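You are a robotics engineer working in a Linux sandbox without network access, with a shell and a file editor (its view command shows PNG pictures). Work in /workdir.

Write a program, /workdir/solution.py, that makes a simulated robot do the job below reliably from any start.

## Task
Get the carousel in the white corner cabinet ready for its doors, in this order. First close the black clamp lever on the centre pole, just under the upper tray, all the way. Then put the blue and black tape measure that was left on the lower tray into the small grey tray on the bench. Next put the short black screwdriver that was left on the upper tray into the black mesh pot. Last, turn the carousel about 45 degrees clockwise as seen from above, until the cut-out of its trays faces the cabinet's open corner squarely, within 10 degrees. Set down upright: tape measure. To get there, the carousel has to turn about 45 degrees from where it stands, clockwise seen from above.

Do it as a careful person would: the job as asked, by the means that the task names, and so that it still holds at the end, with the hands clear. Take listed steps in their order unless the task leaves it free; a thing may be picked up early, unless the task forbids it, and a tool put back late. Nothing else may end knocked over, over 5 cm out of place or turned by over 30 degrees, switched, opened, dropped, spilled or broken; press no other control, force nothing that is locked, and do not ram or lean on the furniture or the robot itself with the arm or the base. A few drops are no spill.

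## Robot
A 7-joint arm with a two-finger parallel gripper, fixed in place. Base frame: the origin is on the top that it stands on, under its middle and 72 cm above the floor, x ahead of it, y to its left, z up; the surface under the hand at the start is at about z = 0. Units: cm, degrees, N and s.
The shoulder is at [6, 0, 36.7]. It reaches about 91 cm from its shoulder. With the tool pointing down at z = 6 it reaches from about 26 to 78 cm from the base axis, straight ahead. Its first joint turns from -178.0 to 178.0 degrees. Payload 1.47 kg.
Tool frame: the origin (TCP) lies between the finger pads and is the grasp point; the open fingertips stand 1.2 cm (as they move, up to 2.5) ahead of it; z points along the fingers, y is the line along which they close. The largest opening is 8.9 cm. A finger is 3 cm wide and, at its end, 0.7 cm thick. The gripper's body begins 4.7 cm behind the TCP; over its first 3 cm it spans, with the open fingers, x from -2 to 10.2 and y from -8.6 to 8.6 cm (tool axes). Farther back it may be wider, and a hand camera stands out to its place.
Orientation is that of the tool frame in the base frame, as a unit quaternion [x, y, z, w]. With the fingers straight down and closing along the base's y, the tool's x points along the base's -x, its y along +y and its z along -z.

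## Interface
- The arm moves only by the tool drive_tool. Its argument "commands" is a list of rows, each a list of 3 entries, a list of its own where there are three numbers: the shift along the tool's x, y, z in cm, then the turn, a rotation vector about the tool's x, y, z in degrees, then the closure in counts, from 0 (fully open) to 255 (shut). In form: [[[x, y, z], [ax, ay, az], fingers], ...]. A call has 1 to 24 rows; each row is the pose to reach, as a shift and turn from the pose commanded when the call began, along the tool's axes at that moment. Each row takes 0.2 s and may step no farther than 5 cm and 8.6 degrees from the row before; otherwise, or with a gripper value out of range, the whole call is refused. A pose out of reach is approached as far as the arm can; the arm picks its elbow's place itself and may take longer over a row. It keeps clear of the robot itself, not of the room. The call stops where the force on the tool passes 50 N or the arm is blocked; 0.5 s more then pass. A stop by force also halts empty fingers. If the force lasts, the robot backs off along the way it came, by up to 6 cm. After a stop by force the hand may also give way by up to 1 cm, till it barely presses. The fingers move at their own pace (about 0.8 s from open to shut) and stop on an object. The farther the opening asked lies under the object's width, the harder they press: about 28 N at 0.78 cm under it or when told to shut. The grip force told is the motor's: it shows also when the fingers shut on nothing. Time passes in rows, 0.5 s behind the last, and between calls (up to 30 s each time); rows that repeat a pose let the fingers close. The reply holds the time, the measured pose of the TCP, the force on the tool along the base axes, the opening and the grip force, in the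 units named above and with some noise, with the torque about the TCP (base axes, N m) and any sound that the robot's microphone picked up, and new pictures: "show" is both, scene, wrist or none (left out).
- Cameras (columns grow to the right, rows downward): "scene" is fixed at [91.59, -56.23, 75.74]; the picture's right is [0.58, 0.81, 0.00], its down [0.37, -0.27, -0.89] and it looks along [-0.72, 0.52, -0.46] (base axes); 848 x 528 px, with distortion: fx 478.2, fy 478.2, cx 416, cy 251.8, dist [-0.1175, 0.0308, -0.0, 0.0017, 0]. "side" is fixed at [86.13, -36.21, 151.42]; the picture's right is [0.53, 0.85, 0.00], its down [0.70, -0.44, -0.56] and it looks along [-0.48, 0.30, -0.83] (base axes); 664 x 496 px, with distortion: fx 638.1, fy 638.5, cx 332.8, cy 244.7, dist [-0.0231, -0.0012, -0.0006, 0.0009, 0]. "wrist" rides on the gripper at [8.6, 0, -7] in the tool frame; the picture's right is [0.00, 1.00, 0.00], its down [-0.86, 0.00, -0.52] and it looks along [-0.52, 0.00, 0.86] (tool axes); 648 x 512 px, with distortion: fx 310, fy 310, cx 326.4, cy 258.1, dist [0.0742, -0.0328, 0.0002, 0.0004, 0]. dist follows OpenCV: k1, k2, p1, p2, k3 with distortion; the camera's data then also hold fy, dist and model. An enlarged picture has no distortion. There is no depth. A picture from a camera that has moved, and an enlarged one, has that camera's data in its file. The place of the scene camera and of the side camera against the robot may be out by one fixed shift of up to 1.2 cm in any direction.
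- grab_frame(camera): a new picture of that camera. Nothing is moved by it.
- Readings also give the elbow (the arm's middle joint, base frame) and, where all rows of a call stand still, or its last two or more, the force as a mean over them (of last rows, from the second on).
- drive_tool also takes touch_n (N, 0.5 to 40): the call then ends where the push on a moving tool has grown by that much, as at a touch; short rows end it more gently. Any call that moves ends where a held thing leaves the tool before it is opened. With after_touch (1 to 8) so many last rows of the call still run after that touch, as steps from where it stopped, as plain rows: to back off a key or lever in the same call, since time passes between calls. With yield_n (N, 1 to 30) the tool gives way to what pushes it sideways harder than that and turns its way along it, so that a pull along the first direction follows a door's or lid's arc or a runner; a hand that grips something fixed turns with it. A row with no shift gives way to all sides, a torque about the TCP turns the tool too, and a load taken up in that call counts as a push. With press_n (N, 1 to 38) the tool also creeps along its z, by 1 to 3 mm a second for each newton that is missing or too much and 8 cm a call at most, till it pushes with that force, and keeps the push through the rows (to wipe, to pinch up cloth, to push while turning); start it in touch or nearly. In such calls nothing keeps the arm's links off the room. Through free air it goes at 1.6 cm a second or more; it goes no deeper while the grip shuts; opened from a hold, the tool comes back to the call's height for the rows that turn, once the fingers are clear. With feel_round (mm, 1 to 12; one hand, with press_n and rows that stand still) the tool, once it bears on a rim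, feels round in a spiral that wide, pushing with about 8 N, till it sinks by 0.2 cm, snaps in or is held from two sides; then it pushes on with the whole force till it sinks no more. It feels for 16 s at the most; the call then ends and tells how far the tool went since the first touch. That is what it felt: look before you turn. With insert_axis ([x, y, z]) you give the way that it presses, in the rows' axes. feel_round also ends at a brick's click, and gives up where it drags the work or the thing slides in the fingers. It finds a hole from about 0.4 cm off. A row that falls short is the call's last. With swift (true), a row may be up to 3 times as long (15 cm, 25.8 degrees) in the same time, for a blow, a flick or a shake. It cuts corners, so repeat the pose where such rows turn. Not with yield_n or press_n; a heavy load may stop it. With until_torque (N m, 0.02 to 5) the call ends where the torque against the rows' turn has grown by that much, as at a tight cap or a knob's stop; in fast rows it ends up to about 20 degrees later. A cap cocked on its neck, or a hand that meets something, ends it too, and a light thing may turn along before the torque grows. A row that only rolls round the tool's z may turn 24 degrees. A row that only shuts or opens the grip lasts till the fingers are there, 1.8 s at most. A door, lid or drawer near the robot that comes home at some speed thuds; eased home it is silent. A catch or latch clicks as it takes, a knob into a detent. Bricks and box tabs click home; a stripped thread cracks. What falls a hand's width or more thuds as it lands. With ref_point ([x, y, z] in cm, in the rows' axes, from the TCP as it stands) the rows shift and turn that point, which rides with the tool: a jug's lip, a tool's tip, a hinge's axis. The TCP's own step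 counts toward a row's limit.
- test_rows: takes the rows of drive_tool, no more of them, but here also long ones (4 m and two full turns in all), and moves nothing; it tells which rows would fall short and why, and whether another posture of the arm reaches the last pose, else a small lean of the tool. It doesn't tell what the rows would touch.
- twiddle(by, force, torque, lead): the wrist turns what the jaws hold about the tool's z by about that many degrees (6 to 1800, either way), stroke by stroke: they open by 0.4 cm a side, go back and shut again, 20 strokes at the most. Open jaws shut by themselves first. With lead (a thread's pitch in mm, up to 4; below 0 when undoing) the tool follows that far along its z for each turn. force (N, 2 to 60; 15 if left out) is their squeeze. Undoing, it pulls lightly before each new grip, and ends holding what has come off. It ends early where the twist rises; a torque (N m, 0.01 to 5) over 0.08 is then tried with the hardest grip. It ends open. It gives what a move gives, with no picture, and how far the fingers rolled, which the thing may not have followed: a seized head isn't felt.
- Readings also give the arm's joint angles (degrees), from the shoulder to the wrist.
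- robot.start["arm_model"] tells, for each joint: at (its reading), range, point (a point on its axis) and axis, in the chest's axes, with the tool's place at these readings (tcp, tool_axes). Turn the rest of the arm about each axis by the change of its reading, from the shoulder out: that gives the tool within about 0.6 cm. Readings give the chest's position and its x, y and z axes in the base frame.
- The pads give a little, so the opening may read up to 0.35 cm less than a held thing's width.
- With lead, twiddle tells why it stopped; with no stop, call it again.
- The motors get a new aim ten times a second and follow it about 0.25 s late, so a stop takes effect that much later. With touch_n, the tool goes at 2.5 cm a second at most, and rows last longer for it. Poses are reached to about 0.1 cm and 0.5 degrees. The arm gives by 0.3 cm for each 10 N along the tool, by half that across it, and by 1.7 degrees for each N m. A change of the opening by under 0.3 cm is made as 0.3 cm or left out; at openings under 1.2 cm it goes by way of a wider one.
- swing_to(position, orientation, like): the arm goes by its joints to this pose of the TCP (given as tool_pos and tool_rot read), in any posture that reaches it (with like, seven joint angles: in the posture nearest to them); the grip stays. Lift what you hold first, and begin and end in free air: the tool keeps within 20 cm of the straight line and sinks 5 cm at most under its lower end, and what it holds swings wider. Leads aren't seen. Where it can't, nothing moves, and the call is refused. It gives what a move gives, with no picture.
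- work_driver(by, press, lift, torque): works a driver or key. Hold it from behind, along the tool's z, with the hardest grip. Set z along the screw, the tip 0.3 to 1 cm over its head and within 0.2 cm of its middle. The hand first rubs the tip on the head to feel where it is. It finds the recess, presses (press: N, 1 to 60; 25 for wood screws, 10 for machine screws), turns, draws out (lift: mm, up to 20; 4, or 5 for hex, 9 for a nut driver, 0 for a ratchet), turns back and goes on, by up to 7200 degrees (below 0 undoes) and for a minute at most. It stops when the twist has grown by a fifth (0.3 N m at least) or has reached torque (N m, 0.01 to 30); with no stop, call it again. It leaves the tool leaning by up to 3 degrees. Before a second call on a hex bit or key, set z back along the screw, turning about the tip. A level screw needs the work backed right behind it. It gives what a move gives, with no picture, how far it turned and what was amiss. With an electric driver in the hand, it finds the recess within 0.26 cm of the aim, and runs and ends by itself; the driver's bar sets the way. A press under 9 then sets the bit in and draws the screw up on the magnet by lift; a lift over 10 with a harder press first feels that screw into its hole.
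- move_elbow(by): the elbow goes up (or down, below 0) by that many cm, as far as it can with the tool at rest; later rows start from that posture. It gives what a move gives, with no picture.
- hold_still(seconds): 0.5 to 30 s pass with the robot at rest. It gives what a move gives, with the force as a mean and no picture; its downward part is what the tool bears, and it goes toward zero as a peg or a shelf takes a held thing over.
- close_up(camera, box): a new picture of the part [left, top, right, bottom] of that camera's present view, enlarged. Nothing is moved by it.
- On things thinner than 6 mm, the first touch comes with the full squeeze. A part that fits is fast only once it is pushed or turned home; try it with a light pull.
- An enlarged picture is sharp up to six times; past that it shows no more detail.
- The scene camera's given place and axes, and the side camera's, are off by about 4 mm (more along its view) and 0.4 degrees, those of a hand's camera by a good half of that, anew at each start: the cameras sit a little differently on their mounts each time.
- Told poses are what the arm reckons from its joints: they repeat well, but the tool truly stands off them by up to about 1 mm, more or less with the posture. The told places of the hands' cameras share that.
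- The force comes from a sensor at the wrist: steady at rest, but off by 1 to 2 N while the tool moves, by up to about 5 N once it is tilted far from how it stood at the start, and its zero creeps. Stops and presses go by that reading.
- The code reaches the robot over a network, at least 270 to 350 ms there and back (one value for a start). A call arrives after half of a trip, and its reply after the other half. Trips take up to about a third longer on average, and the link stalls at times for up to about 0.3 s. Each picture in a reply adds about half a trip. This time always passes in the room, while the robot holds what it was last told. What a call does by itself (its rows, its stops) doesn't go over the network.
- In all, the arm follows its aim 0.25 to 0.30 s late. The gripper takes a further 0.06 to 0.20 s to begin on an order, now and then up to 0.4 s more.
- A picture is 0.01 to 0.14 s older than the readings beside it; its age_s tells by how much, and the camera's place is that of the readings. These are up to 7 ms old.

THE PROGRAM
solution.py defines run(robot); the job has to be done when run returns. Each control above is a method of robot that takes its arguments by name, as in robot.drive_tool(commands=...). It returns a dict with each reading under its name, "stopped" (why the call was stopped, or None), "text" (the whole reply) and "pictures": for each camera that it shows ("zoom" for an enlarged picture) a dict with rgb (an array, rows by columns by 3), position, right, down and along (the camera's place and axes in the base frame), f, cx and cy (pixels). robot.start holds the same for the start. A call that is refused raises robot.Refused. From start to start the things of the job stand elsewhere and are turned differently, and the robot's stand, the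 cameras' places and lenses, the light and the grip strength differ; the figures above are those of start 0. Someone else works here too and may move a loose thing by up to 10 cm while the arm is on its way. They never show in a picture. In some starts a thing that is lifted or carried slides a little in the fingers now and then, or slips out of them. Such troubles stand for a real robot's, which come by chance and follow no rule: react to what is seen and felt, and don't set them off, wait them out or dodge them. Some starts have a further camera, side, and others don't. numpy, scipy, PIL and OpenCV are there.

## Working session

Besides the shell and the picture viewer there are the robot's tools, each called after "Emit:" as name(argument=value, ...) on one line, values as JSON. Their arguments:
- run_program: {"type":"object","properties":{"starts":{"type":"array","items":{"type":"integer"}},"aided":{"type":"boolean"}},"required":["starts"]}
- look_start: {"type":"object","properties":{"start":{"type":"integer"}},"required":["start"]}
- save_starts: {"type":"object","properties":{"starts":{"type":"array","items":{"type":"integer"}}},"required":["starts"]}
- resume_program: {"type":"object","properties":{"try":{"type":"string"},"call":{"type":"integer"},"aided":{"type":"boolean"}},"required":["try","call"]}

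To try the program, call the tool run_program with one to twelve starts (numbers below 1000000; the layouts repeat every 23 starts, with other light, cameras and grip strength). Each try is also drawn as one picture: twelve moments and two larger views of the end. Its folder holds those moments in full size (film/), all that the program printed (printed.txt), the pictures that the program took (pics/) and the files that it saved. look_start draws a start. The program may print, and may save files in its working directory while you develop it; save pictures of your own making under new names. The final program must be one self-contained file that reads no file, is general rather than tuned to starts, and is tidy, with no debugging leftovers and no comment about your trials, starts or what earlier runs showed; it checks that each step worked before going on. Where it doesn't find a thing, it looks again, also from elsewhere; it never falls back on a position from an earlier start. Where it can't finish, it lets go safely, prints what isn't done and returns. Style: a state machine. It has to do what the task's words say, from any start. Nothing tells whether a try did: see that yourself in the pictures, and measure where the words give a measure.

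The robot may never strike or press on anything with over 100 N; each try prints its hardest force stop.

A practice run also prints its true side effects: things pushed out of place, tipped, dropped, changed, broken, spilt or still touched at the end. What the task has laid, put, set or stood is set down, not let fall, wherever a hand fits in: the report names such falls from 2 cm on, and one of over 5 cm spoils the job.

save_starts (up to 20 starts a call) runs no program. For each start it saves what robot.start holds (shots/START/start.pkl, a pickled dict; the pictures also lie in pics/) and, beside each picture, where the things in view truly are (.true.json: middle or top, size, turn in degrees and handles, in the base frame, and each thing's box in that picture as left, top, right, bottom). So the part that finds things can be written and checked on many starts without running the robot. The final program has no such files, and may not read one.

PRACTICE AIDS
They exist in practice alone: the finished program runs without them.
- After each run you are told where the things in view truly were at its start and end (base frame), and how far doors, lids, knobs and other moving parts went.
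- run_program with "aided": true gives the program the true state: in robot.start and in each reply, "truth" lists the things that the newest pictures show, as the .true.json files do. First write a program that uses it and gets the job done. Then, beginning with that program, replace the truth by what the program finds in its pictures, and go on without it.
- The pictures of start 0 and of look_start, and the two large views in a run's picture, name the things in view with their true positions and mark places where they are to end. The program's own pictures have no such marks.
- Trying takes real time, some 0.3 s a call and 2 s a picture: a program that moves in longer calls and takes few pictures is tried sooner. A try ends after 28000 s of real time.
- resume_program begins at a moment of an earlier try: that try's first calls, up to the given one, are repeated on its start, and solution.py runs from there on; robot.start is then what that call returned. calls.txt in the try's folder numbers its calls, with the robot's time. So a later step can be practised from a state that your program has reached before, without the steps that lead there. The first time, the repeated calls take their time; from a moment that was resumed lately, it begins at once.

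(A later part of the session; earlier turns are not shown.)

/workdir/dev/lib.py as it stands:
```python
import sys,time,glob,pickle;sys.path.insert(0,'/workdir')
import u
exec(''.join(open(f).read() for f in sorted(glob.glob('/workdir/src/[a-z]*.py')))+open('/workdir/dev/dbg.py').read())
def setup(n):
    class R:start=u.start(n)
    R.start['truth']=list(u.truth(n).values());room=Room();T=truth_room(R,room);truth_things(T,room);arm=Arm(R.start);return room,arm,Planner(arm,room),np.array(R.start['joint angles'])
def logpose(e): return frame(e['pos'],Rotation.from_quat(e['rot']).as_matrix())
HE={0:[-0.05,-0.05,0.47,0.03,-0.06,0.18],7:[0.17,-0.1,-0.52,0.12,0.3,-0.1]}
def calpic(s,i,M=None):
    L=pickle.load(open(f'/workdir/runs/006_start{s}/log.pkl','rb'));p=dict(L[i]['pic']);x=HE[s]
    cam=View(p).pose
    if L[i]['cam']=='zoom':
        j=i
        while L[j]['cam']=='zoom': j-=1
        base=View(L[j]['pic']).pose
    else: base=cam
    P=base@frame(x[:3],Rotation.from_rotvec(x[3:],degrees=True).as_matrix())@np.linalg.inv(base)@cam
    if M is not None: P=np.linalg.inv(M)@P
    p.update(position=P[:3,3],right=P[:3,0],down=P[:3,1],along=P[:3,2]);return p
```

Emit:
run_program(starts=[79,80,81,82,83,84,85,86,87,88], aided=true)

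```text
start 79: the program ran to its end; ended at 366 s after 202 calls; force stops 0; side effects: none; picture: runs/027_start79/film.png
truly, at the start (base frame, cm): tray clamp lever middle [21.2, 55.9, 30.8], turned to 70.0 degrees (shut 0.0, open 70.0); tape measure middle [23.0, 40.6, 12.7], turned 14.0 degrees; grey fittings tray top [33.1, -28.1, 0.3], turned -40.0 degrees; stubby screwdriver middle [30.0, 46.2, 42.6], turned -24.0 degrees; pen pot middle [14.9, -23.2, 4.9], turned 19.0 degrees; carousel middle [25.9, 64.3, 16.2], turned to 45.0 degrees (shut 0.0, open 360.0); upper left door holder middle [31.2, 41.2, 82.1], turned to 18.0 degrees (shut 0.0, open 19.0)
truly, at the end (base frame, cm): tray clamp lever middle [23.8, 62.5, 31.4], turned to 0.0 degrees (shut 0.0, open 70.0); tape measure middle [33.4, -28.1, 3.7], turned 51.0 degrees; grey fittings tray top [33.1, -28.1, 0.3], turned -40.0 degrees; stubby screwdriver middle [15.7, -22.7, 4.7], turned -165.0 degrees; pen pot middle [14.9, -23.1, 4.9], turned 19.0 degrees; carousel middle [28.0, 65.3, 16.2], turned to 0.1 degrees (shut 0.0, open 360.0); upper right door holder middle [41.4, 44.7, 82.1], turned to 0.2 degrees (shut 0.0, open 19.0); upper left door holder middle [15.2, 44.6, 82.1], turned to 0.2 degrees (shut 0.0, open 19.0)
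truly, parts that move: tray clamp lever turns from 0 (shut) to 70 (open) degrees: 70 at the start, 0 to 70 on the way, 0 at the end; carousel turns from 0 (shut) to 360 (open) degrees: 45 at the start, 0.1 to 45 on the way, 0.1 at the end; upper left door holder turns from 0 (shut) to 19 (open) degrees: 18 at the start, 0.2 to 18 on the way, 0.2 at the end; upper right door holder turns from 0 (shut) to 19 (open) degrees: 18 at the start, 0.2 to 18 on the way, 0.2 at the end; screwdriver reverse button slides from 0 (shut) to 3 (open) mm: -0 at the start, -0 to -0 on the way, -0 at the end; screwdriver forward button slides from 0 (shut) to 3 (open) mm: -0 at the start, -0 to -0 on the way, -0 at the end; screwdriver bit holder turns from 0 (shut) to 360 (open) degrees: 0 at the start, 0 to 0 on the way, 0 at the end; lower right door holder turns from 0 (shut) to 19 (open) degrees: 18 at the start, 18 to 18 on the way, 18 at the end
The job is done.

start 80: the program ran to its end; ended at 354 s after 196 calls; force stops 0; side effects: none; picture: runs/027_start80/film.png
truly, at the start (base frame, cm): tray clamp lever middle [17.7, 59.4, 30.8], turned to 70.0 degrees (shut 0.0, open 70.0); tape measure middle [17.3, 33.2, 12.7], turned 45.0 degrees; grey fittings tray top [40.8, -35.8, 0.3], turned 50.0 degrees; stubby screwdriver middle [14.5, 38.5, 42.6], turned 16.0 degrees; pen pot middle [17.9, -24.0, 4.9], turned -93.0 degrees; carousel middle [22.4, 67.8, 16.2], turned to 45.0 degrees (shut 0.0, open 360.0); upper left door holder middle [27.7, 44.7, 82.1], turned to 18.0 degrees (shut 0.0, open 19.0)
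truly, at the end (base frame, cm): tray clamp lever middle [20.2, 66.0, 31.4], turned to 0.0 degrees (shut 0.0, open 70.0); tape measure middle [40.9, -35.8, 3.7], turned -130.0 degrees; grey fittings tray top [40.8, -35.8, 0.3], turned 50.0 degrees; stubby screwdriver middle [18.6, -23.1, 5.0], turned -130.0 degrees; pen pot middle [18.0, -23.9, 4.9], turned -93.0 degrees; carousel middle [24.5, 68.9, 16.2], turned to 0.1 degrees (shut 0.0, open 360.0); upper left door holder middle [11.7, 48.1, 82.1], turned to 0.2 degrees (shut 0.0, open 19.0); upper right door holder middle [37.8, 48.2, 82.1], turned to 0.2 degrees (shut 0.0, open 19.0)
truly, parts that move: tray clamp lever turns from 0 (shut) to 70 (open) degrees: 70 at the start, 0 to 70 on the way, 0 at the end; carousel turns from 0 (shut) to 360 (open) degrees: 45 at the start, 0.1 to 45 on the way, 0.1 at the end; upper left door holder turns from 0 (shut) to 19 (open) degrees: 18 at the start, 0.2 to 18 on the way, 0.2 at the end; upper carousel tray slides from 0 (shut) to 120 (open) mm: -70 at the start, -70 to -70 on the way, -70 at the end; screwdriver reverse button slides from 0 (shut) to 3 (open) mm: -0 at the start, -0 to -0 on the way, -0 at the end; lower left door holder turns from 0 (shut) to 19 (open) degrees: 18 at the start, 0.2 to 18 on the way, 0.2 at the end; screwdriver forward button slides from 0 (shut) to 3 (open) mm: -0 at the start, -0 to -0 on the way, -0 at the end; screwdriver bit holder turns from 0 (shut) to 360 (open) degrees: 0 at the start, 0 to 0 on the way, 0 at the end
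The job is done.

start 81: the program ran to its end; ended at 337 s after 191 calls; force stops 0; side effects: none; picture: runs/027_start81/film.png
truly, at the start (base frame, cm): tray clamp lever middle [14.2, 63.0, 30.8], turned to 70.0 degrees (shut 0.0, open 70.0); tape measure middle [14.1, 56.3, 12.7], turned 178.0 degrees; grey fittings tray top [28.8, -38.2, 0.3], turned 69.0 degrees; stubby screwdriver middle [6.4, 42.9, 42.6], turned 167.0 degrees; pen pot middle [14.6, -21.1, 4.9], turned -68.0 degrees; carousel middle [18.9, 71.3, 16.2], turned to 45.0 degrees (shut 0.0, open 360.0)
truly, at the end (base frame, cm): tray clamp lever middle [16.7, 69.5, 31.4], turned to 0.0 degrees (shut 0.0, open 70.0); tape measure middle [28.8, -37.1, 3.7], turned 99.0 degrees; grey fittings tray top [28.9, -38.2, 0.3], turned 69.0 degrees; stubby screwdriver middle [14.6, -21.0, 3.8], turned 146.0 degrees; pen pot middle [14.7, -21.1, 4.9], turned -68.0 degrees; carousel middle [21.0, 72.4, 16.2], turned to 0.1 degrees (shut 0.0, open 360.0); upper right door holder middle [34.3, 51.7, 82.1], turned to 0.2 degrees (shut 0.0, open 19.0); upper left door holder middle [8.2, 51.7, 82.1], turned to 0.2 degrees (shut 0.0, open 19.0)
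truly, parts that move: tray clamp lever turns from 0 (shut) to 70 (open) degrees: 70 at the start, -0 to 70 on the way, 0 at the end; carousel turns from 0 (shut) to 360 (open) degrees: 45 at the start, 0.1 to 45 on the way, 0.1 at the end; upper left door holder turns from 0 (shut) to 19 (open) degrees: 18 at the start, 0.2 to 18 on the way, 0.2 at the end; upper right door holder turns from 0 (shut) to 19 (open) degrees: 18 at the start, 0.2 to 18 on the way, 0.2 at the end; upper carousel tray slides from 0 (shut) to 120 (open) mm: -70 at the start, -70 to -70 on the way, -70 at the end; screwdriver reverse button slides from 0 (shut) to 3 (open) mm: -0 at the start, -0 to -0 on the way, -0 at the end; lower left door holder turns from 0 (shut) to 19 (open) degrees: 18 at the start, 0.2 to 18 on the way, 0.2 at the end; screwdriver forward button slides from 0 (shut) to 3 (open) mm: -0 at the start, -0 to -0 on the way, -0 at the end
    inhand [-0.36  0.02  1.24] !!! slid
The job is done.

start 82: the program ran to its end; ended at 333 s after 180 calls; force stops 0; side effects: none; picture: runs/027_start82/film.png
truly, at the start (base frame, cm): tray clamp lever middle [10.7, 66.5, 30.8], turned to 70.0 degrees (shut 0.0, open 70.0); tape measure middle [10.7, 41.8, 12.7], turned -12.0 degrees; grey fittings tray top [26.0, -32.9, 0.3], turned 98.0 degrees; stubby screwdriver middle [7.6, 47.7, 42.6], turned 141.0 degrees; pen pot middle [10.5, -20.2, 4.9], turned 115.0 degrees; carousel middle [15.3, 74.9, 16.2], turned to 45.0 degrees (shut 0.0, open 360.0); upper left door holder middle [20.6, 51.8, 82.1], turned to 18.0 degrees (shut 0.0, open 19.0)
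truly, at the end (base frame, cm): tray clamp lever middle [13.2, 73.1, 31.4], turned to 0.0 degrees (shut 0.0, open 70.0); tape measure middle [25.8, -32.7, 3.7], turned 8.0 degrees; grey fittings tray top [26.0, -32.9, 0.3], turned 98.0 degrees; stubby screwdriver middle [10.5, -20.4, 3.8], turned -155.0 degrees; pen pot middle [10.6, -20.1, 4.9], turned 115.0 degrees; carousel middle [17.5, 75.9, 16.2], turned to 0.1 degrees (shut 0.0, open 360.0); upper left door holder middle [4.7, 55.2, 82.1], turned to 0.2 degrees (shut 0.0, open 19.0); upper right door holder middle [30.8, 55.3, 82.1], turned to 0.2 degrees (shut 0.0, open 19.0)
truly, parts that move: tray clamp lever turns from 0 (shut) to 70 (open) degrees: 70 at the start, 0 to 70 on the way, 0 at the end; carousel turns from 0 (shut) to 360 (open) degrees: 45 at the start, 0.1 to 45 on the way, 0.1 at the end; upper left door holder turns from 0 (shut) to 19 (open) degrees: 18 at the start, 0.2 to 18 on the way, 0.2 at the end; upper right door holder turns from 0 (shut) to 19 (open) degrees: 18 at the start, 0.2 to 18 on the way, 0.2 at the end; upper carousel tray slides from 0 (shut) to 120 (open) mm: -70 at the start, -70 to -70 on the way, -70 at the end; lower left door holder turns from 0 (shut) to 19 (open) degrees: 18 at the start, 0.2 to 18 on the way, 0.2 at the end; screwdriver bit holder turns from 0 (shut) to 360 (open) degrees: 0 at the start, 0 to 0 on the way, 0 at the end; lower right door holder turns from 0 (shut) to 19 (open) degrees: 18 at the start, 18 to 18 on the way, 18 at the end
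The job is done.

start 83: the program ran to its end; ended at 427 s after 235 calls; force stops 0; side effects: none; picture: runs/027_start83/film.png
truly, at the start (base frame, cm): tray clamp lever middle [54.6, 39.5, 30.8], turned to 70.0 degrees (shut 0.0, open 70.0); tape measure middle [40.8, 25.3, 12.7], turned 117.0 degrees; grey fittings tray top [4.3, -44.1, 0.3], turned 27.0 degrees; stubby screwdriver middle [43.0, 33.0, 42.6], turned -170.0 degrees; pen pot middle [4.7, -22.3, 4.9], turned -160.0 degrees; carousel middle [63.8, 42.1, 16.2], turned to 45.0 degrees (shut 0.0, open 360.0); upper left door holder middle [51.2, 22.0, 82.1], turned to 18.0 degrees (shut 0.0, open 19.0)
truly, at the end (base frame, cm): tray clamp lever middle [61.0, 42.3, 31.4], turned to 0.0 degrees (shut 0.0, open 70.0); tape measure middle [3.4, -42.0, 3.7], turned -64.0 degrees; grey fittings tray top [4.3, -44.1, 0.3], turned 27.0 degrees; stubby screwdriver middle [5.4, -21.9, 5.2], turned -153.0 degrees; pen pot middle [4.7, -22.3, 4.9], turned -160.0 degrees; carousel middle [66.0, 41.3, 16.2], turned to 0.1 degrees (shut 0.0, open 360.0); upper left door holder middle [42.3, 35.7, 82.1], turned to 0.2 degrees (shut 0.0, open 19.0); upper right door holder middle [60.8, 17.3, 82.1], turned to 0.2 degrees (shut 0.0, open 19.0)
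truly, parts that move: tray clamp lever turns from 0 (shut) to 70 (open) degrees: 70 at the start, 0 to 70 on the way, 0 at the end; carousel turns from 0 (shut) to 360 (open) degrees: 45 at the start, 0.1 to 45 on the way, 0.1 at the end; upper left door holder turns from 0 (shut) to 19 (open) degrees: 18 at the start, 0.2 to 18 on the way, 0.2 at the end; upper carousel tray slides from 0 (shut) to 120 (open) mm: -70 at the start, -70 to -70 on the way, -70 at the end; screwdriver reverse button slides from 0 (shut) to 3 (open) mm: -0 at the start, -0 to -0 on the way, -0 at the end; screwdriver bit holder turns from 0 (shut) to 360 (open) degrees: 0 at the start, 0 to 0 on the way, 0 at the end; lower left door holder turns from 0 (shut) to 19 (open) degrees: 18 at the start, 0.2 to 18 on the way, 0.2 at the end; screwdriver forward button slides from 0 (shut) to 3 (open) mm: -0 at the start, -0 to -0 on the way, -0 at the end
  setback: the driver is not where it was
The job is done.

start 84: the program ran to its end; ended at 394 s after 218 calls; force stops 0; side effects: none; picture: runs/027_start84/film.png
truly, at the start (base frame, cm): tray clamp lever middle [14.2, 63.0, 30.8], turned to 70.0 degrees (shut 0.0, open 70.0); tape measure middle [23.6, 39.9, 12.7], turned 72.0 degrees; grey fittings tray top [33.4, -38.9, 0.3], turned -83.0 degrees; stubby screwdriver middle [20.0, 34.4, 42.6], turned -153.0 degrees; pen pot middle [16.9, -19.9, 4.9], turned 60.0 degrees; carousel middle [18.8, 71.3, 16.2], turned to 45.0 degrees (shut 0.0, open 360.0); upper left door holder middle [24.1, 48.3, 82.1], turned to 18.0 degrees (shut 0.0, open 19.0)
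truly, at the end (base frame, cm): tray clamp lever middle [16.7, 69.5, 31.4], turned to 0.0 degrees (shut 0.0, open 70.0); tape measure middle [33.6, -39.2, 3.7], turned -83.0 degrees; grey fittings tray top [33.4, -38.9, 0.3], turned -83.0 degrees; stubby screwdriver middle [18.1, -19.8, 4.9], turned -180.0 degrees; pen pot middle [17.0, -19.6, 4.9], turned 61.0 degrees; carousel middle [21.0, 72.4, 16.2], turned to 0.1 degrees (shut 0.0, open 360.0); upper right door holder middle [34.3, 51.7, 82.1], turned to 0.2 degrees (shut 0.0, open 19.0)
truly, parts that move: tray clamp lever turns from 0 (shut) to 70 (open) degrees: 70 at the start, 0 to 70 on the way, 0 at the end; carousel turns from 0 (shut) to 360 (open) degrees: 45 at the start, 0.1 to 45 on the way, 0.1 at the end; upper left door holder turns from 0 (shut) to 19 (open) degrees: 18 at the start, 0.2 to 18 on the way, 0.2 at the end; upper carousel tray slides from 0 (shut) to 120 (open) mm: -70 at the start, -70 to -70 on the way, -70 at the end; screwdriver reverse button slides from 0 (shut) to 3 (open) mm: -0 at the start, -0 to -0 on the way, -0 at the end; lower left door holder turns from 0 (shut) to 19 (open) degrees: 18 at the start, 0.2 to 18 on the way, 0.2 at the end; screwdriver forward button slides from 0 (shut) to 3 (open) mm: -0 at the start, -0 to -0 on the way, -0 at the end; lower right door holder turns from 0 (shut) to 19 (open) degrees: 18 at the start, 18 to 18 on the way, 18 at the end
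  #58 REFUSED swing_to it found no way there; nothing moved
  setback: swing_to was refused: it found no way there; nothing moved
  setback: the fingers did not close on the driver as expected
The job is done.

start 85: the program ran to its end; ended at 314 s after 178 calls; force stops 0; side effects: none; picture: runs/027_start85/film.png
truly, at the start (base frame, cm): tray clamp lever middle [21.2, 55.9, 30.8], turned to 70.0 degrees (shut 0.0, open 70.0); tape measure middle [16.1, 45.2, 12.7], turned 116.0 degrees; grey fittings tray top [41.1, -32.6, 0.3], turned -129.0 degrees; stubby screwdriver middle [16.0, 35.4, 42.6], turned 155.0 degrees; pen pot middle [22.2, -15.1, 4.9], turned -82.0 degrees; carousel middle [25.9, 64.3, 16.2], turned to 45.0 degrees (shut 0.0, open 360.0); upper left door holder middle [31.2, 41.2, 82.1], turned to 18.0 degrees (shut 0.0, open 19.0)
truly, at the end (base frame, cm): tray clamp lever middle [23.8, 62.5, 31.4], turned to 0.0 degrees (shut 0.0, open 70.0); tape measure middle [43.1, -34.1, 3.7], turned 52.0 degrees; grey fittings tray top [41.1, -32.6, 0.3], turned -129.0 degrees; stubby screwdriver middle [23.3, -14.8, 4.9], turned -157.0 degrees; pen pot middle [22.3, -15.1, 4.9], turned -82.0 degrees; carousel middle [28.0, 65.3, 16.2], turned to 0.1 degrees (shut 0.0, open 360.0); upper right door holder middle [41.4, 44.7, 82.1], turned to 0.2 degrees (shut 0.0, open 19.0)
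truly, parts that move: tray clamp lever turns from 0 (shut) to 70 (open) degrees: 70 at the start, 0 to 70 on the way, 0 at the end; carousel turns from 0 (shut) to 360 (open) degrees: 45 at the start, 0.1 to 45 on the way, 0.1 at the end; upper left door holder turns from 0 (shut) to 19 (open) degrees: 18 at the start, 0.2 to 18 on the way, 0.2 at the end; upper carousel tray slides from 0 (shut) to 120 (open) mm: -70 at the start, -70 to -70 on the way, -70 at the end; screwdriver reverse button slides from 0 (shut) to 3 (open) mm: -0 at the start, -0 to -0 on the way, -0 at the end; screwdriver forward button slides from 0 (shut) to 3 (open) mm: -0 at the start, -0 to -0 on the way, -0 at the end; screwdriver bit holder turns from 0 (shut) to 360 (open) degrees: 0 at the start, 0 to 0 on the way, 0 at the end; lower left door holder turns from 0 (shut) to 19 (open) degrees: 18 at the start, 0.2 to 18 on the way, 0.2 at the end
  setback: the held thing left the fingers
The job is done.

start 86: the program ran to its end; ended at 367 s after 233 calls; force stops 0; side effects: none; picture: runs/027_start86/film.png
truly, at the start (base frame, cm): tray clamp lever middle [21.3, 55.9, 30.8], turned to 70.0 degrees (shut 0.0, open 70.0); tape measure middle [18.3, 42.6, 12.7], turned 90.0 degrees; grey fittings tray top [40.8, -38.3, 0.3], turned -93.0 degrees; stubby screwdriver middle [32.1, 40.2, 42.6], turned -35.0 degrees; pen pot middle [18.7, -30.3, 4.9], turned 86.0 degrees; carousel middle [25.9, 64.3, 16.2], turned to 45.0 degrees (shut 0.0, open 360.0); upper left door holder middle [31.2, 41.2, 82.1], turned to 18.0 degrees (shut 0.0, open 19.0)
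truly, at the end (base frame, cm): tray clamp lever middle [24.9, 59.3, 31.4], turned to 0.1 degrees (shut 0.0, open 70.0); tape measure middle [38.3, -38.3, 3.7], turned -92.0 degrees; grey fittings tray top [40.8, -38.3, 0.3], turned -93.0 degrees; stubby screwdriver middle [33.7, -2.1, 1.6], turned -127.0 degrees; pen pot middle [18.7, -30.3, 4.9], turned 86.0 degrees; carousel middle [26.0, 64.3, 16.2], turned to 43.9 degrees (shut 0.0, open 360.0); screwdriver battery middle [29.0, 2.2, 2.1], turned 53.0 degrees; padded batten middle [53.4, -11.0, 2.3], turned -46.0 degrees; screwdriver reverse button middle [21.1, 8.2, 4.3], slid to -0.0 (shut 0.0, open 0.3); cordless screwdriver middle [22.9, 6.8, 2.1], turned 53.0 degrees; screwdriver forward button middle [19.4, 9.5, 4.3], slid to -0.0 (shut 0.0, open 0.3); hex key middle [43.1, 19.1, 0.3], turned -25.0 degrees; screwdriver bit holder middle [15.3, 12.6, 2.1], turned to -0.0 degrees (shut 0.0, open 360.0); fittings tray middle [40.8, -38.3, 2.3], turned -93.0 degrees
truly, parts that move: tray clamp lever turns from 0 (shut) to 70 (open) degrees: 70 at the start, 0.1 to 70 on the way, 0.1 at the end; carousel turns from 0 (shut) to 360 (open) degrees: 45 at the start, 43.9 to 45 on the way, 43.9 at the end; upper left door holder turns from 0 (shut) to 19 (open) degrees: 18 at the start, 18 to 18 on the way, 18 at the end; upper right door holder turns from 0 (shut) to 19 (open) degrees: 18 at the start, 18 to 18 on the way, 18 at the end; upper carousel tray slides from 0 (shut) to 120 (open) mm: -70 at the start, -70 to -70 on the way, -70 at the end; screwdriver reverse button slides from 0 (shut) to 3 (open) mm: -0 at the start, -0 to -0 on the way, -0 at the end; screwdriver forward button slides from 0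 (shut) to 3 (open) mm: -0 at the start, -0 to -0 on the way, -0 at the end; screwdriver bit holder turns from 0 (shut) to 360 (open) degrees: 0 at the start, 0 to 0 on the way, -0 at the end
  setback: the held thing left the fingers
  setback: no way was found to move the driver
  setback: no way was found to move the driver
  setback: no way was found to move the driver
  setback: no way was found to move the driver
  setback: no way was found to move the driver
  setback: no way was found to move the driver
Not done: putting the screwdriver into the pot; turning the carousel square

start 87: the program ran to its end; ended at 327 s after 183 calls; force stops 0; side effects: none; picture: runs/027_start87/film.png
truly, at the start (base frame, cm): tray clamp lever middle [54.6, 34.5, 30.8], turned to 70.0 degrees (shut 0.0, open 70.0); tape measure middle [41.7, 16.1, 12.7], turned 3.0 degrees; grey fittings tray top [0.3, -45.6, 0.3], turned 66.0 degrees; stubby screwdriver middle [35.0, 23.8, 42.6], turned 125.0 degrees; pen pot middle [2.6, -31.1, 4.9], turned 5.0 degrees; carousel middle [63.8, 37.1, 16.2], turned to 45.0 degrees (shut 0.0, open 360.0); upper left door holder middle [51.2, 17.0, 82.1], turned to 18.0 degrees (shut 0.0, open 19.0)
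truly, at the end (base frame, cm): tray clamp lever middle [61.0, 37.3, 31.4], turned to 0.0 degrees (shut 0.0, open 70.0); tape measure middle [1.0, -44.2, 3.7], turned -38.0 degrees; grey fittings tray top [0.3, -45.6, 0.3], turned 66.0 degrees; stubby screwdriver middle [3.5, -30.9, 4.9], turned 178.0 degrees; pen pot middle [2.6, -31.1, 4.9], turned 5.0 degrees; carousel middle [66.0, 36.3, 16.2], turned to 0.1 degrees (shut 0.0, open 360.0); upper left door holder middle [42.3, 30.7, 82.1], turned to 0.2 degrees (shut 0.0, open 19.0)
truly, parts that move: tray clamp lever turns from 0 (shut) to 70 (open) degrees: 70 at the start, 0 to 70 on the way, 0 at the end; carousel turns from 0 (shut) to 360 (open) degrees: 45 at the start, 0.1 to 45 on the way, 0.1 at the end; upper left door holder turns from 0 (shut) to 19 (open) degrees: 18 at the start, 0.2 to 18 on the way, 0.2 at the end; upper carousel tray slides from 0 (shut) to 120 (open) mm: -70 at the start, -70 to -70 on the way, -70 at the end; screwdriver reverse button slides from 0 (shut) to 3 (open) mm: -0 at the start, -0 to -0 on the way, -0 at the end; screwdriver forward button slides from 0 (shut) to 3 (open) mm: -0 at the start, -0 to -0 on the way, -0 at the end; lower left door holder turns from 0 (shut) to 19 (open) degrees: 18 at the start, 0.2 to 18 on the way, 0.2 at the end; screwdriver bit holder turns from 0 (shut) to 360 (open) degrees: 0 at the start, 0 to 0 on the way, 0 at the end
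The job is done.

start 88: the program ran to its end; ended at 301 s after 178 calls; force stops 0; side effects: none; picture: runs/027_start88/film.png
truly, at the start (base frame, cm): tray clamp lever middle [14.2, 63.0, 30.8], turned to 70.0 degrees (shut 0.0, open 70.0); tape measure middle [20.4, 38.0, 12.7], turned -66.0 degrees; grey fittings tray top [26.0, -34.2, 0.3], turned -46.0 degrees; stubby screwdriver middle [20.0, 51.1, 42.6], turned 125.0 degrees; pen pot middle [19.8, -15.7, 4.9], turned 112.0 degrees; carousel middle [18.9, 71.3, 16.2], turned to 45.0 degrees (shut 0.0, open 360.0)
truly, at the end (base frame, cm): tray clamp lever middle [16.7, 69.5, 31.4], turned to 0.0 degrees (shut 0.0, open 70.0); tape measure middle [25.7, -34.1, 3.7], turned 28.0 degrees; grey fittings tray top [26.0, -34.2, 0.3], turned -46.0 degrees; stubby screwdriver middle [19.0, -15.1, 5.2], turned -46.0 degrees; pen pot middle [19.8, -15.7, 4.9], turned 112.0 degrees; carousel middle [21.0, 72.4, 16.2], turned to 0.1 degrees (shut 0.0, open 360.0); upper left door holder middle [8.2, 51.7, 82.1], turned to 0.1 degrees (shut 0.0, open 19.0); upper right door holder middle [34.3, 51.7, 82.1], turned to 0.1 degrees (shut 0.0, open 19.0)
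truly, parts that move: tray clamp lever turns from 0 (shut) to 70 (open) degrees: 70 at the start, 0 to 70 on the way, 0 at the end; carousel turns from 0 (shut) to 360 (open) degrees: 45 at the start, 0.1 to 45 on the way, 0.1 at the end; upper left door holder turns from 0 (shut) to 19 (open) degrees: 18 at the start, 0.1 to 18 on the way, 0.1 at the end; upper right door holder turns from 0 (shut) to 19 (open) degrees: 18 at the start, 0.1 to 18 on the way, 0.1 at the end; upper carousel tray slides from 0 (shut) to 120 (open) mm: -70 at the start, -70 to -70 on the way, -70 at the end; screwdriver reverse button slides from 0 (shut) to 3 (open) mm: -0 at the start, -0 to -0 on the way, -0 at the end; lower left door holder turns from 0 (shut) to 19 (open) degrees: 18 at the start, 0.1 to 18 on the way, 0.1 at the end; screwdriver forward button slides from 0 (shut) to 3 (open) mm: -0 at the start, -0 to -0 on the way, -0 at the end
The job is done.
```

View /workdir/runs/027_start86/film.png

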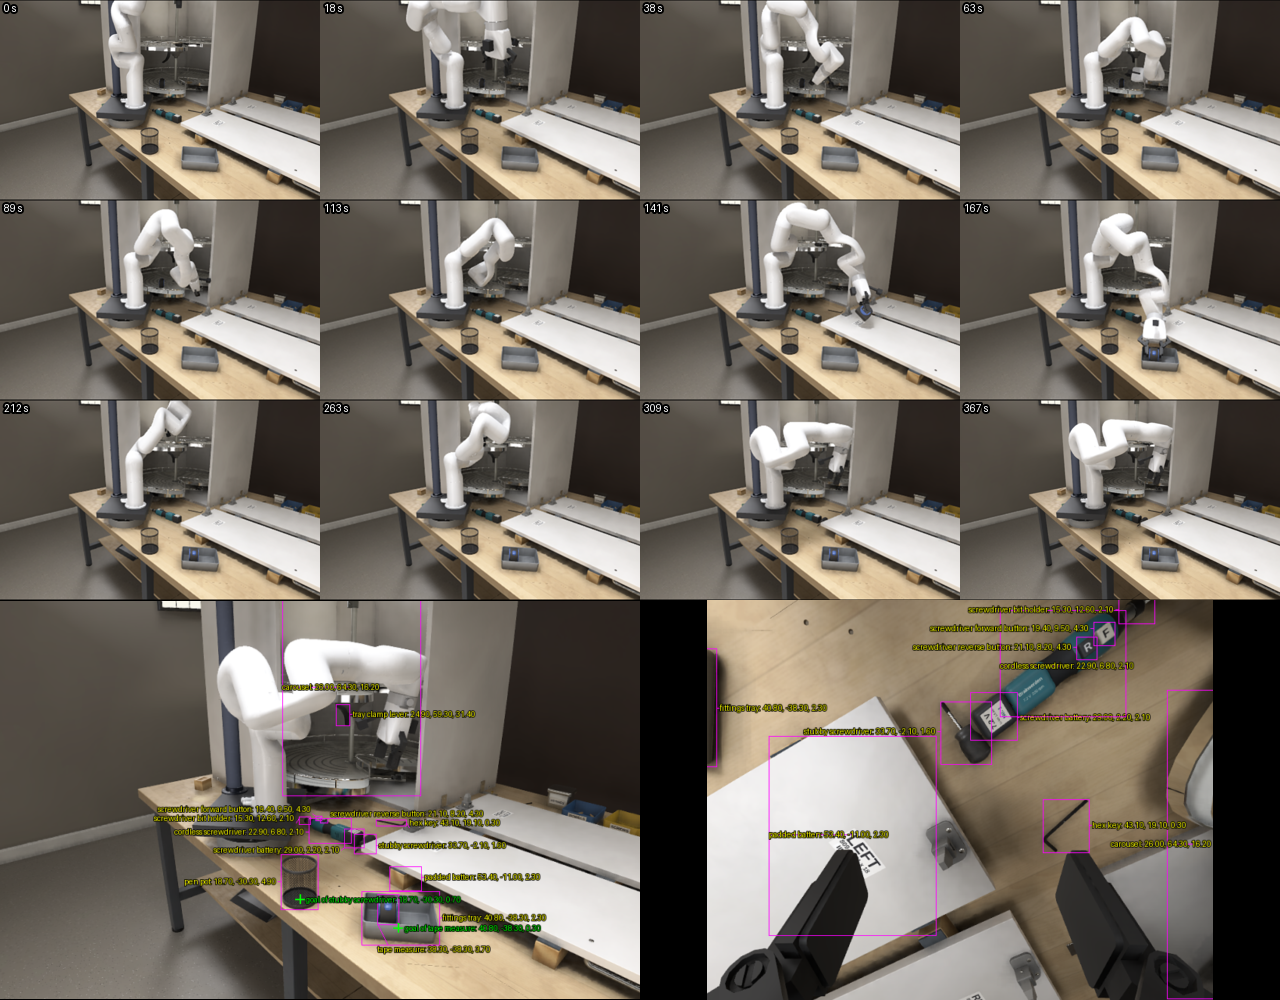

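```bash
cd /workdir; grep -n "driver: pick" runs/027_start86/full.txt | head -3; awk '/driver: pick/{f=1} f' runs/027_start86/full.txt | cut -c1-190 | head -60; echo; grep -B3 -A12 "left the fingers" runs/027_start85/full.txt | cut -c1-190; grep -B4 -A3 REFUSED runs/027_start84/full.txt | cut -c1-190
```

```text
120:driver: pick
152:driver: pick
195:driver: pick
driver: pick
  #105 swing 178.2 [-36, 10, 38, 89, -7, 92, 112] dev 2.4 [53.98, -2.14, 42.56] 8.88 [0.2, 0.9, -0.1]  
  #106 swing 179.8 [-31, 3, 43, 76, 15, 105, 125] dev 3.9 [48.01, 15.37, 56.4] 8.88 [0.4, -0.3, 0.4]  
  #107 swing 181.9 [-29, 0, 46, 69, 26, 112, 132] dev 4.5 [41.28, 23.09, 63.22] 8.88 [0.0, 0.2, -0.2]  
  #108 swing 183.3 [-26, -3, 49, 62, 38, 119, 138] dev 5.9 [32.12, 29.1, 69.34] 8.88 [-0.2, 0.0, -0.5]  
    study True
    cab [28.32 62.29] yaw -89.86 turn 43.50 mount [ 0.06 -0.15  0.25 -0.04 -0.23 -0.02] true [28.3, 62.2] 43.9
    spot driver [31.6 40.1 42.2] -37 score 0.83 err [-0.14  0.04  0.  ] yaw -0.2 tilt 0
    grasp w 3.5 twist 0 flat False lean 30 cam -1.0 staged True 3.1s
  #111 drive 190.1 1 [32.17, 29.16, 69.3] F [-0.2, 0.0, -0.1] w 6.47 0.0  
  #112 swing 192.3 [-14, -2, 44, 83, 32, 109, 107] dev 1.6 [33.07, 32.22, 56.72] 6.47 [-0.7, 0.0, 0.0]  
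  #113 swing 194.0 [-11, 4, 54, 88, 26, 94, 81] dev 2.4 [32.81, 39.16, 51.22] 6.47 [0.1, 0.3, -0.3]  
    spot driver [31.5 40.2 42.2] -37 score 0.88 err [-0.17  0.07  0.  ] yaw -0.2 tilt 0
  #115 drive 198.9 9 [29.66, 41.67, 44.28] F [0.0, -0.4, -0.1] w 6.47 0.0  
  #116 drive 200.9 1 [29.67, 41.67, 44.29] F [-0.2, -0.3, 0.2] w 3.6 27.3  
  #117 drive 202.7 5 [29.63, 41.62, 47.45] F [-0.1, 0.1, -1.1] w 3.6 27.6  
driver: place
  #118 swing 206.7 [-3, 8, 58, 93, 26, 93, 78] dev 2.1 [24.51, 43.2, 47.45] 3.6 [0.1, -0.1, -0.8]  
  #119 swing 207.9 [0, 15, 63, 88, 23, 99, 75] dev 4.8 [19.94, 43.67, 48.07] 3.6 [-0.3, -0.2, -1.0]  
  #120 swing 209.1 [3, 22, 69, 84, 20, 104, 73] dev 1.8 [16.21, 43.31, 49.27] 3.6 [-0.2, -0.2, -1.3]  
  #121 swing 210.3 [6, 29, 74, 80, 17, 110, 70] dev 2.3 [13.5, 42.43, 50.76] 3.6 [-0.1, -0.1, -0.8]  
  #122 swing 211.8 [12, 42, 87, 75, -4, 124, 58] dev 2.7 [13.88, 37.83, 49.33] 3.6 [0.2, 0.5, -0.8]  
  #123 swing 213.0 [15, 48, 94, 72, -15, 131, 52] dev 3.5 [15.82, 36.49, 48.79] 3.6 [0.1, 0.3, -1.1]  
  #124 swing 214.2 [18, 54, 100, 69, -25, 139, 47] dev 4.4 [18.26, 35.72, 48.19] 3.6 [0.5, 0.1, -1.0]  
  #125 swing 215.4 [19, 55, 103, 70, -31, 138, 46] dev 4.1 [18.48, 36.75, 47.71] 3.6 [0.4, -0.2, -1.2]  
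  #126 swing 216.6 [20, 56, 106, 71, -37, 137, 46] dev 4.2 [18.76, 37.89, 47.49] 3.6 [-0.2, -0.2, -0.8]  
    changed None
  #128 drive 218.4 2 [18.76, 37.86, 47.5] F [-0.3, -0.1, -1.2] w 3.6 27.4  
  #129 drive 220.2 5 [18.75, 37.88, 45.71] F [-0.1, -0.1, -0.9] w 3.6 28.1  
  #130 drive 223.4 18 [18.72, 37.9, 44.31] F [0.1, 0.2, 0.2] w 3.6 28.0 stopped in row 12: the force on the tool changed by as much  
  #131 drive 224.7 1 [18.72, 37.9, 44.3] F [0.3, 0.0, 0.0] w 4.19 0.1  
  #132 drive 226.7 6 [18.76, 37.88, 47.5] F [0.3, 0.5, -0.4] w 4.19 0.1  
driver: pick
  #133 swing 229.5 [16, 51, 98, 74, -26, 138, 38] dev 0.9 [18.41, 34.56, 47.07] 4.19 [0.5, 0.4, 0.4]  
  #134 swing 231.0 [-8, 42, 93, 77, -9, 134, 34] dev 2.4 [25.09, 28.42, 49.65] 4.19 [0.5, 0.1, -0.6]  
  #135 swing 232.3 [-12, 36, 90, 77, -8, 134, 45] dev 3.8 [26.05, 27.13, 50.63] 4.19 [0.1, 0.3, -0.3]  
  #136 swing 234.1 [-20, 20, 80, 80, -3, 136, 82] dev 4.4 [27.32, 22.63, 51.99] 4.19 [-0.1, 0.3, -0.2]  
  #137 swing 235.8 [-28, 6, 64, 72, 15, 135, 117] dev 4.0 [29.59, 21.49, 58.1] 4.19 [0.4, 0.0, -0.5]  
  #138 swing 237.1 [-28, 1, 57, 67, 26, 127, 128] dev 1.1 [31.16, 25.58, 62.7] 4.19 [-0.2, 0.6, -0.4]  
  #139 swing 238.4 [-28, -4, 50, 62, 38, 119, 138] dev 1.5 [32.11, 29.06, 69.35] 4.19 [0.0, 0.0, -0.3]  
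  #140 drive 240.0 1 [32.13, 29.16, 69.32] F [0.0, -0.2, -0.3] w 8.88 0.1  
    study True
    cab [28.32 62.29] yaw -89.86 turn 43.50 mount [ 0.06 -0.14  0.26 -0.04 -0.22 -0.03] true [28.3, 62.2] 43.9
    spot driver [19.6 40.4 42.2] 69 score 0.83 err [-0.03  0.1   0.  ] yaw -0.7 tilt 0
    grasp w 3.5 twist 0 flat False lean 24 cam 1.0 staged False 2.0s
  #143 drive 245.0 1 [32.13, 29.16, 69.31] F [-0.1, -0.1, -0.4] w 6.47 0.1  
  #144 swing 248.5 [-42, 22, 77, 78, 14, 118, 121] dev 4.0 [38.51, 21.53, 53.07] 6.47 [0.3, -0.2, -0.8]  
  #145 swing 250.0 [-50, 40, 98, 87, -2, 119, 113] dev 4.0 [36.01, 18.41, 49.22] 6.47 [0.0, -0.1, -0.8]  
  #146 swing 251.2 [-50, 44, 106, 89, -6, 119, 111] dev 3.7 [34.42, 18.8, 50.41] 6.47 [0.2, -0.6, -0.6]  
  #147 swing 252.5 [-47, 48, 117, 94, -12, 116, 106] dev 3.1 [30.48, 21.81, 51.46] 6.47 [0.4, 0.1, -0.3]  
  #148 swing 254.3 [-42, 56, 142, 118, -36, 96, 61] dev 1.5 [20.11, 31.25, 51.37] 6.47 [0.0, -0.1, -0.5]  
  #149 swing 255.8 [-41, 58, 148, 126, -44, 88, 41] dev 0.3 [16.95, 33.62, 51.6] 6.47 [-0.4, -0.3, -0.5]  
    spot driver [19.5 40.4 42.2] 69 score 0.88 err [-0.09  0.1   0.  ] yaw -0.7 tilt 0
  #151 drive 260.7 9 [18.08, 36.57, 44.19] F [0.4, -0.4, -0.2] w 6.47 0.1  
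  #152 drive 262.7 1 [18.08, 36.56, 44.2] F [0.3, -0.4, 0.1] w 3.6 27.2  
  #153 drive 264.7 6 [18.12, 36.58, 47.46] F [-0.2, -0.1, -1.6] w 3.6 27.5  
driver: place
  #154 swing 268.1 [-42, 57, 139, 128, -50, 77, 39] dev 0.9 [21.4, 37.46, 48.66] 3.6 [0.0, 0.2, -1.2]  
  #155 swing 269.2 [-44, 58, 137, 127, -53, 74, 36] dev 0.6 [24.93, 38.05, 49.76] 3.6 [-0.1, -0.6, -1.5]  
  #156 swing 270.3 [-46, 58, 135, 125, -55, 71, 33] dev 0.6 [28.51, 38.32, 50.92] 3.6 [-0.6, -0.1, -1.3]  

  #106 drive 181.1 9 [19.54, 33.71, 44.33] F [-1.2, 1.1, -0.2] w 6.47 0.0  
  #107 drive 182.7 1 [19.55, 33.71, 44.33] F [-1.2, 0.8, -0.2] w 3.57 27.5  
  #108 drive 184.7 5 [19.57, 33.67, 47.45] F [-1.4, 1.2, -0.3] w 0.0 19.0 stopped in row 5: the held thing left the tool; the commande 
  setback: the held thing left the fingers
driver: recover
driver: pick
  #109 swing 187.0 [-74, 36, 130, 107, 11, 87, -104] dev 3.8 [27.08, 31.02, 55.56] 0.0 [-1.2, 1.5, -0.5]  
  #110 swing 189.0 [-78, 37, 129, 102, 13, 89, -113] dev 3.7 [30.62, 28.42, 59.62] 0.0 [-1.1, 1.6, -0.9]  
  #111 swing 190.3 [-81, 38, 128, 96, 15, 91, -122] dev 3.5 [33.6, 25.14, 63.6] 0.0 [-0.8, 1.9, -1.0]  
  #112 drive 192.2 1 [33.62, 25.14, 63.58] F [-0.8, 1.8, -1.1] w 8.84 0.0  
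    study True
    cab [28.27 62.18] yaw -89.90 turn 44.50 mount [ 0.03 -0.06 -0.1  -0.02 -0.05  0.25] true [28.3, 62.2] 44.9
    spot driver [16.1 35.2 42.2] 156 score 0.83 err [-0.12 -0.22  0.1 ] yaw 2.3 tilt 22
    grasp w 3.5 twist 0 flat False lean 32 cam 1.0 staged False 2.3s
  #115 drive 197.9 1 [33.62, 25.14, 63.57] F [-0.8, 1.9, -1.0] w 6.44 0.0  
  #116 swing 199.5 [-71, 28, 129, 107, 11, 94, -94] dev 3.4 [23.64, 31.88, 51.02] 6.44 [-1.2, 1.1, -0.3]  
  #54 swing 98.8 [-15, 45, 65, 146, 68, -61, -13] dev 2.3 [43.82, 19.16, 13.4] 6.19 [0.7, -0.1, 0.1]  
  #55 swing 100.6 [5, 34, 57, 162, 31, -66, -23] dev 0.5 [34.5, 33.33, 19.39] 6.19 [0.1, 0.0, 0.2]  
  #56 swing 102.2 [13, 28, 51, 167, 8, -63, -23] dev 1.7 [25.94, 38.65, 20.96] 6.19 [-0.2, 1.0, 0.1]  
  #57 swing 103.3 [14, 27, 50, 169, 6, -61, -23] dev 1.0 [23.83, 38.25, 20.07] 6.19 [-0.6, 0.1, -0.2]  
  #58 REFUSED swing_to it found no way there; nothing moved
  setback: swing_to was refused: it found no way there; nothing moved
tape: pick
  #59 swing 106.8 [0, 27, 19, 166, -60, -61, 0] dev 1.3 [26.72, 32.35, 21.63] 6.19 [-1.0, 0.4, -0.7]  
```

```bash
cd /workdir && grep -B12 -A16 "left the fingers" runs/027_start86/full.txt | cut -c1-170; cat > dev/x14.py <<'EOF'
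# all logged slips: where and how
from lib import *
n=0;holds=0
for r in sorted(glob.glob('../runs/0*/moves.pkl')):
    if r[8:11] in('023',) or r[8:11]<'012': continue
    M=pickle.load(open(r,'rb'));held=None;n+=1
    for k,m in enumerate(M):
        w=m[3]['grip_width'];f=m[3]['grasp_force']
        if held is None and f>15 and w>2.5: held=k;holds+=1
        elif held is not None and w<0.5:
            a=M[held][3];p=np.array([x[3]['tool_pos'] for x in M[held:k+1]])
            print(r[8:-10],'w',a['grip_width'],'t %.1f'%(m[3]['t']-a['t']),'path %.0f'%np.linalg.norm(np.diff(p,axis=0),axis=1).sum(),m[1],'from',a['tool_pos'],'at',m[3]['tool_pos']);held=None
        elif held is not None and f<5: held=None
print(n,holds)
EOF
cd dev && python x14.py
```

```text
  #158 swing 272.5 [-49, 60, 131, 123, -60, 68, 28] dev 1.2 [35.56, 37.06, 52.08] 3.6 [0.0, -0.5, -1.6]  
  #159 swing 273.6 [-51, 60, 129, 123, -63, 69, 25] dev 1.6 [38.54, 35.25, 50.62] 3.6 [-0.3, 0.0, -1.4]  
  #160 swing 274.9 [-53, 61, 127, 123, -65, 73, 21] dev 1.5 [41.84, 31.93, 47.57] 3.6 [0.0, -0.2, -0.8]  
  #161 swing 276.0 [-56, 62, 125, 124, -67, 77, 17] dev 1.6 [44.68, 28.33, 44.71] 3.6 [-0.2, -0.3, -1.2]  
  #162 swing 277.1 [-58, 62, 123, 125, -68, 80, 14] dev 2.2 [45.68, 25.71, 42.38] 3.6 [-0.1, -0.5, -1.2]  
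  #163 swing 278.2 [-59, 62, 122, 126, -68, 83, 11] dev 1.8 [45.7, 23.4, 39.89] 3.6 [0.1, 0.0, -1.2]  
  #164 swing 279.3 [-61, 63, 120, 128, -67, 86, 8] dev 2.0 [45.48, 20.93, 37.58] 3.6 [0.4, 0.1, -1.4]  
  #165 swing 280.4 [-63, 63, 119, 129, -67, 89, 6] dev 2.5 [45.32, 18.23, 35.41] 3.6 [0.2, -0.4, -1.0]  
  #166 swing 281.5 [-64, 62, 117, 130, -66, 91, 5] dev 2.0 [45.32, 15.32, 33.6] 3.6 [0.4, -0.1, -1.2]  
  #167 swing 282.7 [-67, 62, 115, 129, -66, 94, 5] dev 2.5 [45.97, 11.94, 32.31] 3.6 [0.4, -0.4, -1.0]  
  #168 swing 283.8 [-69, 62, 113, 128, -66, 96, 5] dev 2.3 [46.31, 8.58, 31.19] 3.6 [0.3, -0.3, -1.1]  
  #169 swing 285.2 [-72, 62, 111, 128, -66, 98, 5] dev 2.9 [46.4, 5.29, 30.21] 0.0 [0.1, -0.3, -0.9] the held thing left the tool; the commanded pose is now the measured 
  setback: the held thing left the fingers
driver: recover
driver: pick
  #170 swing 288.4 [-78, 67, 103, 118, -54, 90, -94] dev 1.7 [49.11, 1.89, 28.41] 0.0 [0.3, -0.2, -0.3]  
  #171 drive 290.2 1 [49.11, 1.91, 28.39] F [0.3, 0.0, -0.1] w 8.88 0.1  
  #175 swing 294.2 [-84, 67, 102, 121, -49, 102, -127] dev 1.3 [42.21, -3.7, 26.68] 8.88 [0.7, 0.0, -0.6]  
    spot driver [33.7 -2.2  1.3] -125 score 0.72 err [-0.01 -0.05  0.1 ] yaw 2.1 tilt 22
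  setback: no way was found to move the driver
driver: pick
  #178 swing 298.7 [-90, 58, 92, 115, -38, 93, -55] dev 1.2 [43.45, -8.55, 25.4] 8.88 [0.4, -0.2, -0.3]  
  #182 swing 302.6 [-87, 60, 102, 116, -36, 98, -74] dev 1.2 [42.14, -2.56, 30.3] 8.88 [-0.1, -0.3, -0.3]  
  #183 swing 304.0 [-84, 64, 112, 118, -34, 104, -92] dev 0.5 [39.49, 1.88, 35.24] 8.88 [0.3, -0.3, -0.3]  
  #187 swing 308.8 [-93, 69, 111, 133, -52, 99, -152] dev 0.1 [38.82, -2.37, 27.54] 8.88 [0.3, 0.0, -0.1]  
    spot driver [33.7 -2.1  1.3] -126 score 0.79 err [ 0.04 -0.01  0.1 ] yaw 1.5 tilt 22
  setback: no way was found to move the driver
driver: pick
  #190 swing 314.0 [-87, 75, 99, 113, -49, 104, -45] dev 2.1 [43.54, -8.44, 25.34] 8.88 [-0.2, 0.0, -0.6]  
013_start4 w 3.6 t 4.8 path 20 swing_to from [12.64, 49.33, 44.3] at [26.04, 38.05, 50.88]
016_start10 w 3.59 t 5.4 path 11 swing_to from [27.88, 47.39, 44.25] at [21.29, 40.76, 46.83]
017_start14 w 3.56 t 6.3 path 8 swing_to from [45.38, 33.98, 44.31] at [40.03, 35.41, 47.23]
021_start39 w 3.2 t 7.3 path 18 swing_to from [16.2, 44.63, 13.76] at [30.59, 45.39, 21.84]
021_start39 w 6.72 t 9.1 path 13 swing_to from [26.01, 47.71, 12.37] at [28.87, 39.42, 18.34]
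021_start45 w 3.2 t 28.3 path 116 swing_to from [6.51, 42.84, 13.98] at [31.79, -32.76, 14.24]
022_start48 w 3.2 t 8.1 path 8 swing_to from [21.74, 49.7, 13.74] at [24.96, 47.37, 18.82]
022_start51 w 3.19 t 10.7 path 19 swing_to from [9.48, 36.15, 13.74] at [23.62, 33.71, 21.55]
022_start53 w 3.6 t 1.6 path 3 drive_tool from [21.02, 47.91, 44.24] at [20.96, 47.86, 47.45]
025_start65 w 3.56 t 7.2 path 12 swing_to from [22.12, 47.7, 44.27] at [27.31, 42.78, 52.21]
027_start85 w 3.57 t 2.0 path 3 drive_tool from [19.55, 33.71, 44.33] at [19.57, 33.67, 47.45]
027_start86 w 3.6 t 22.5 path 64 swing_to from [18.08, 36.56, 44.2] at [46.4, 5.29, 30.21]
65 150
```

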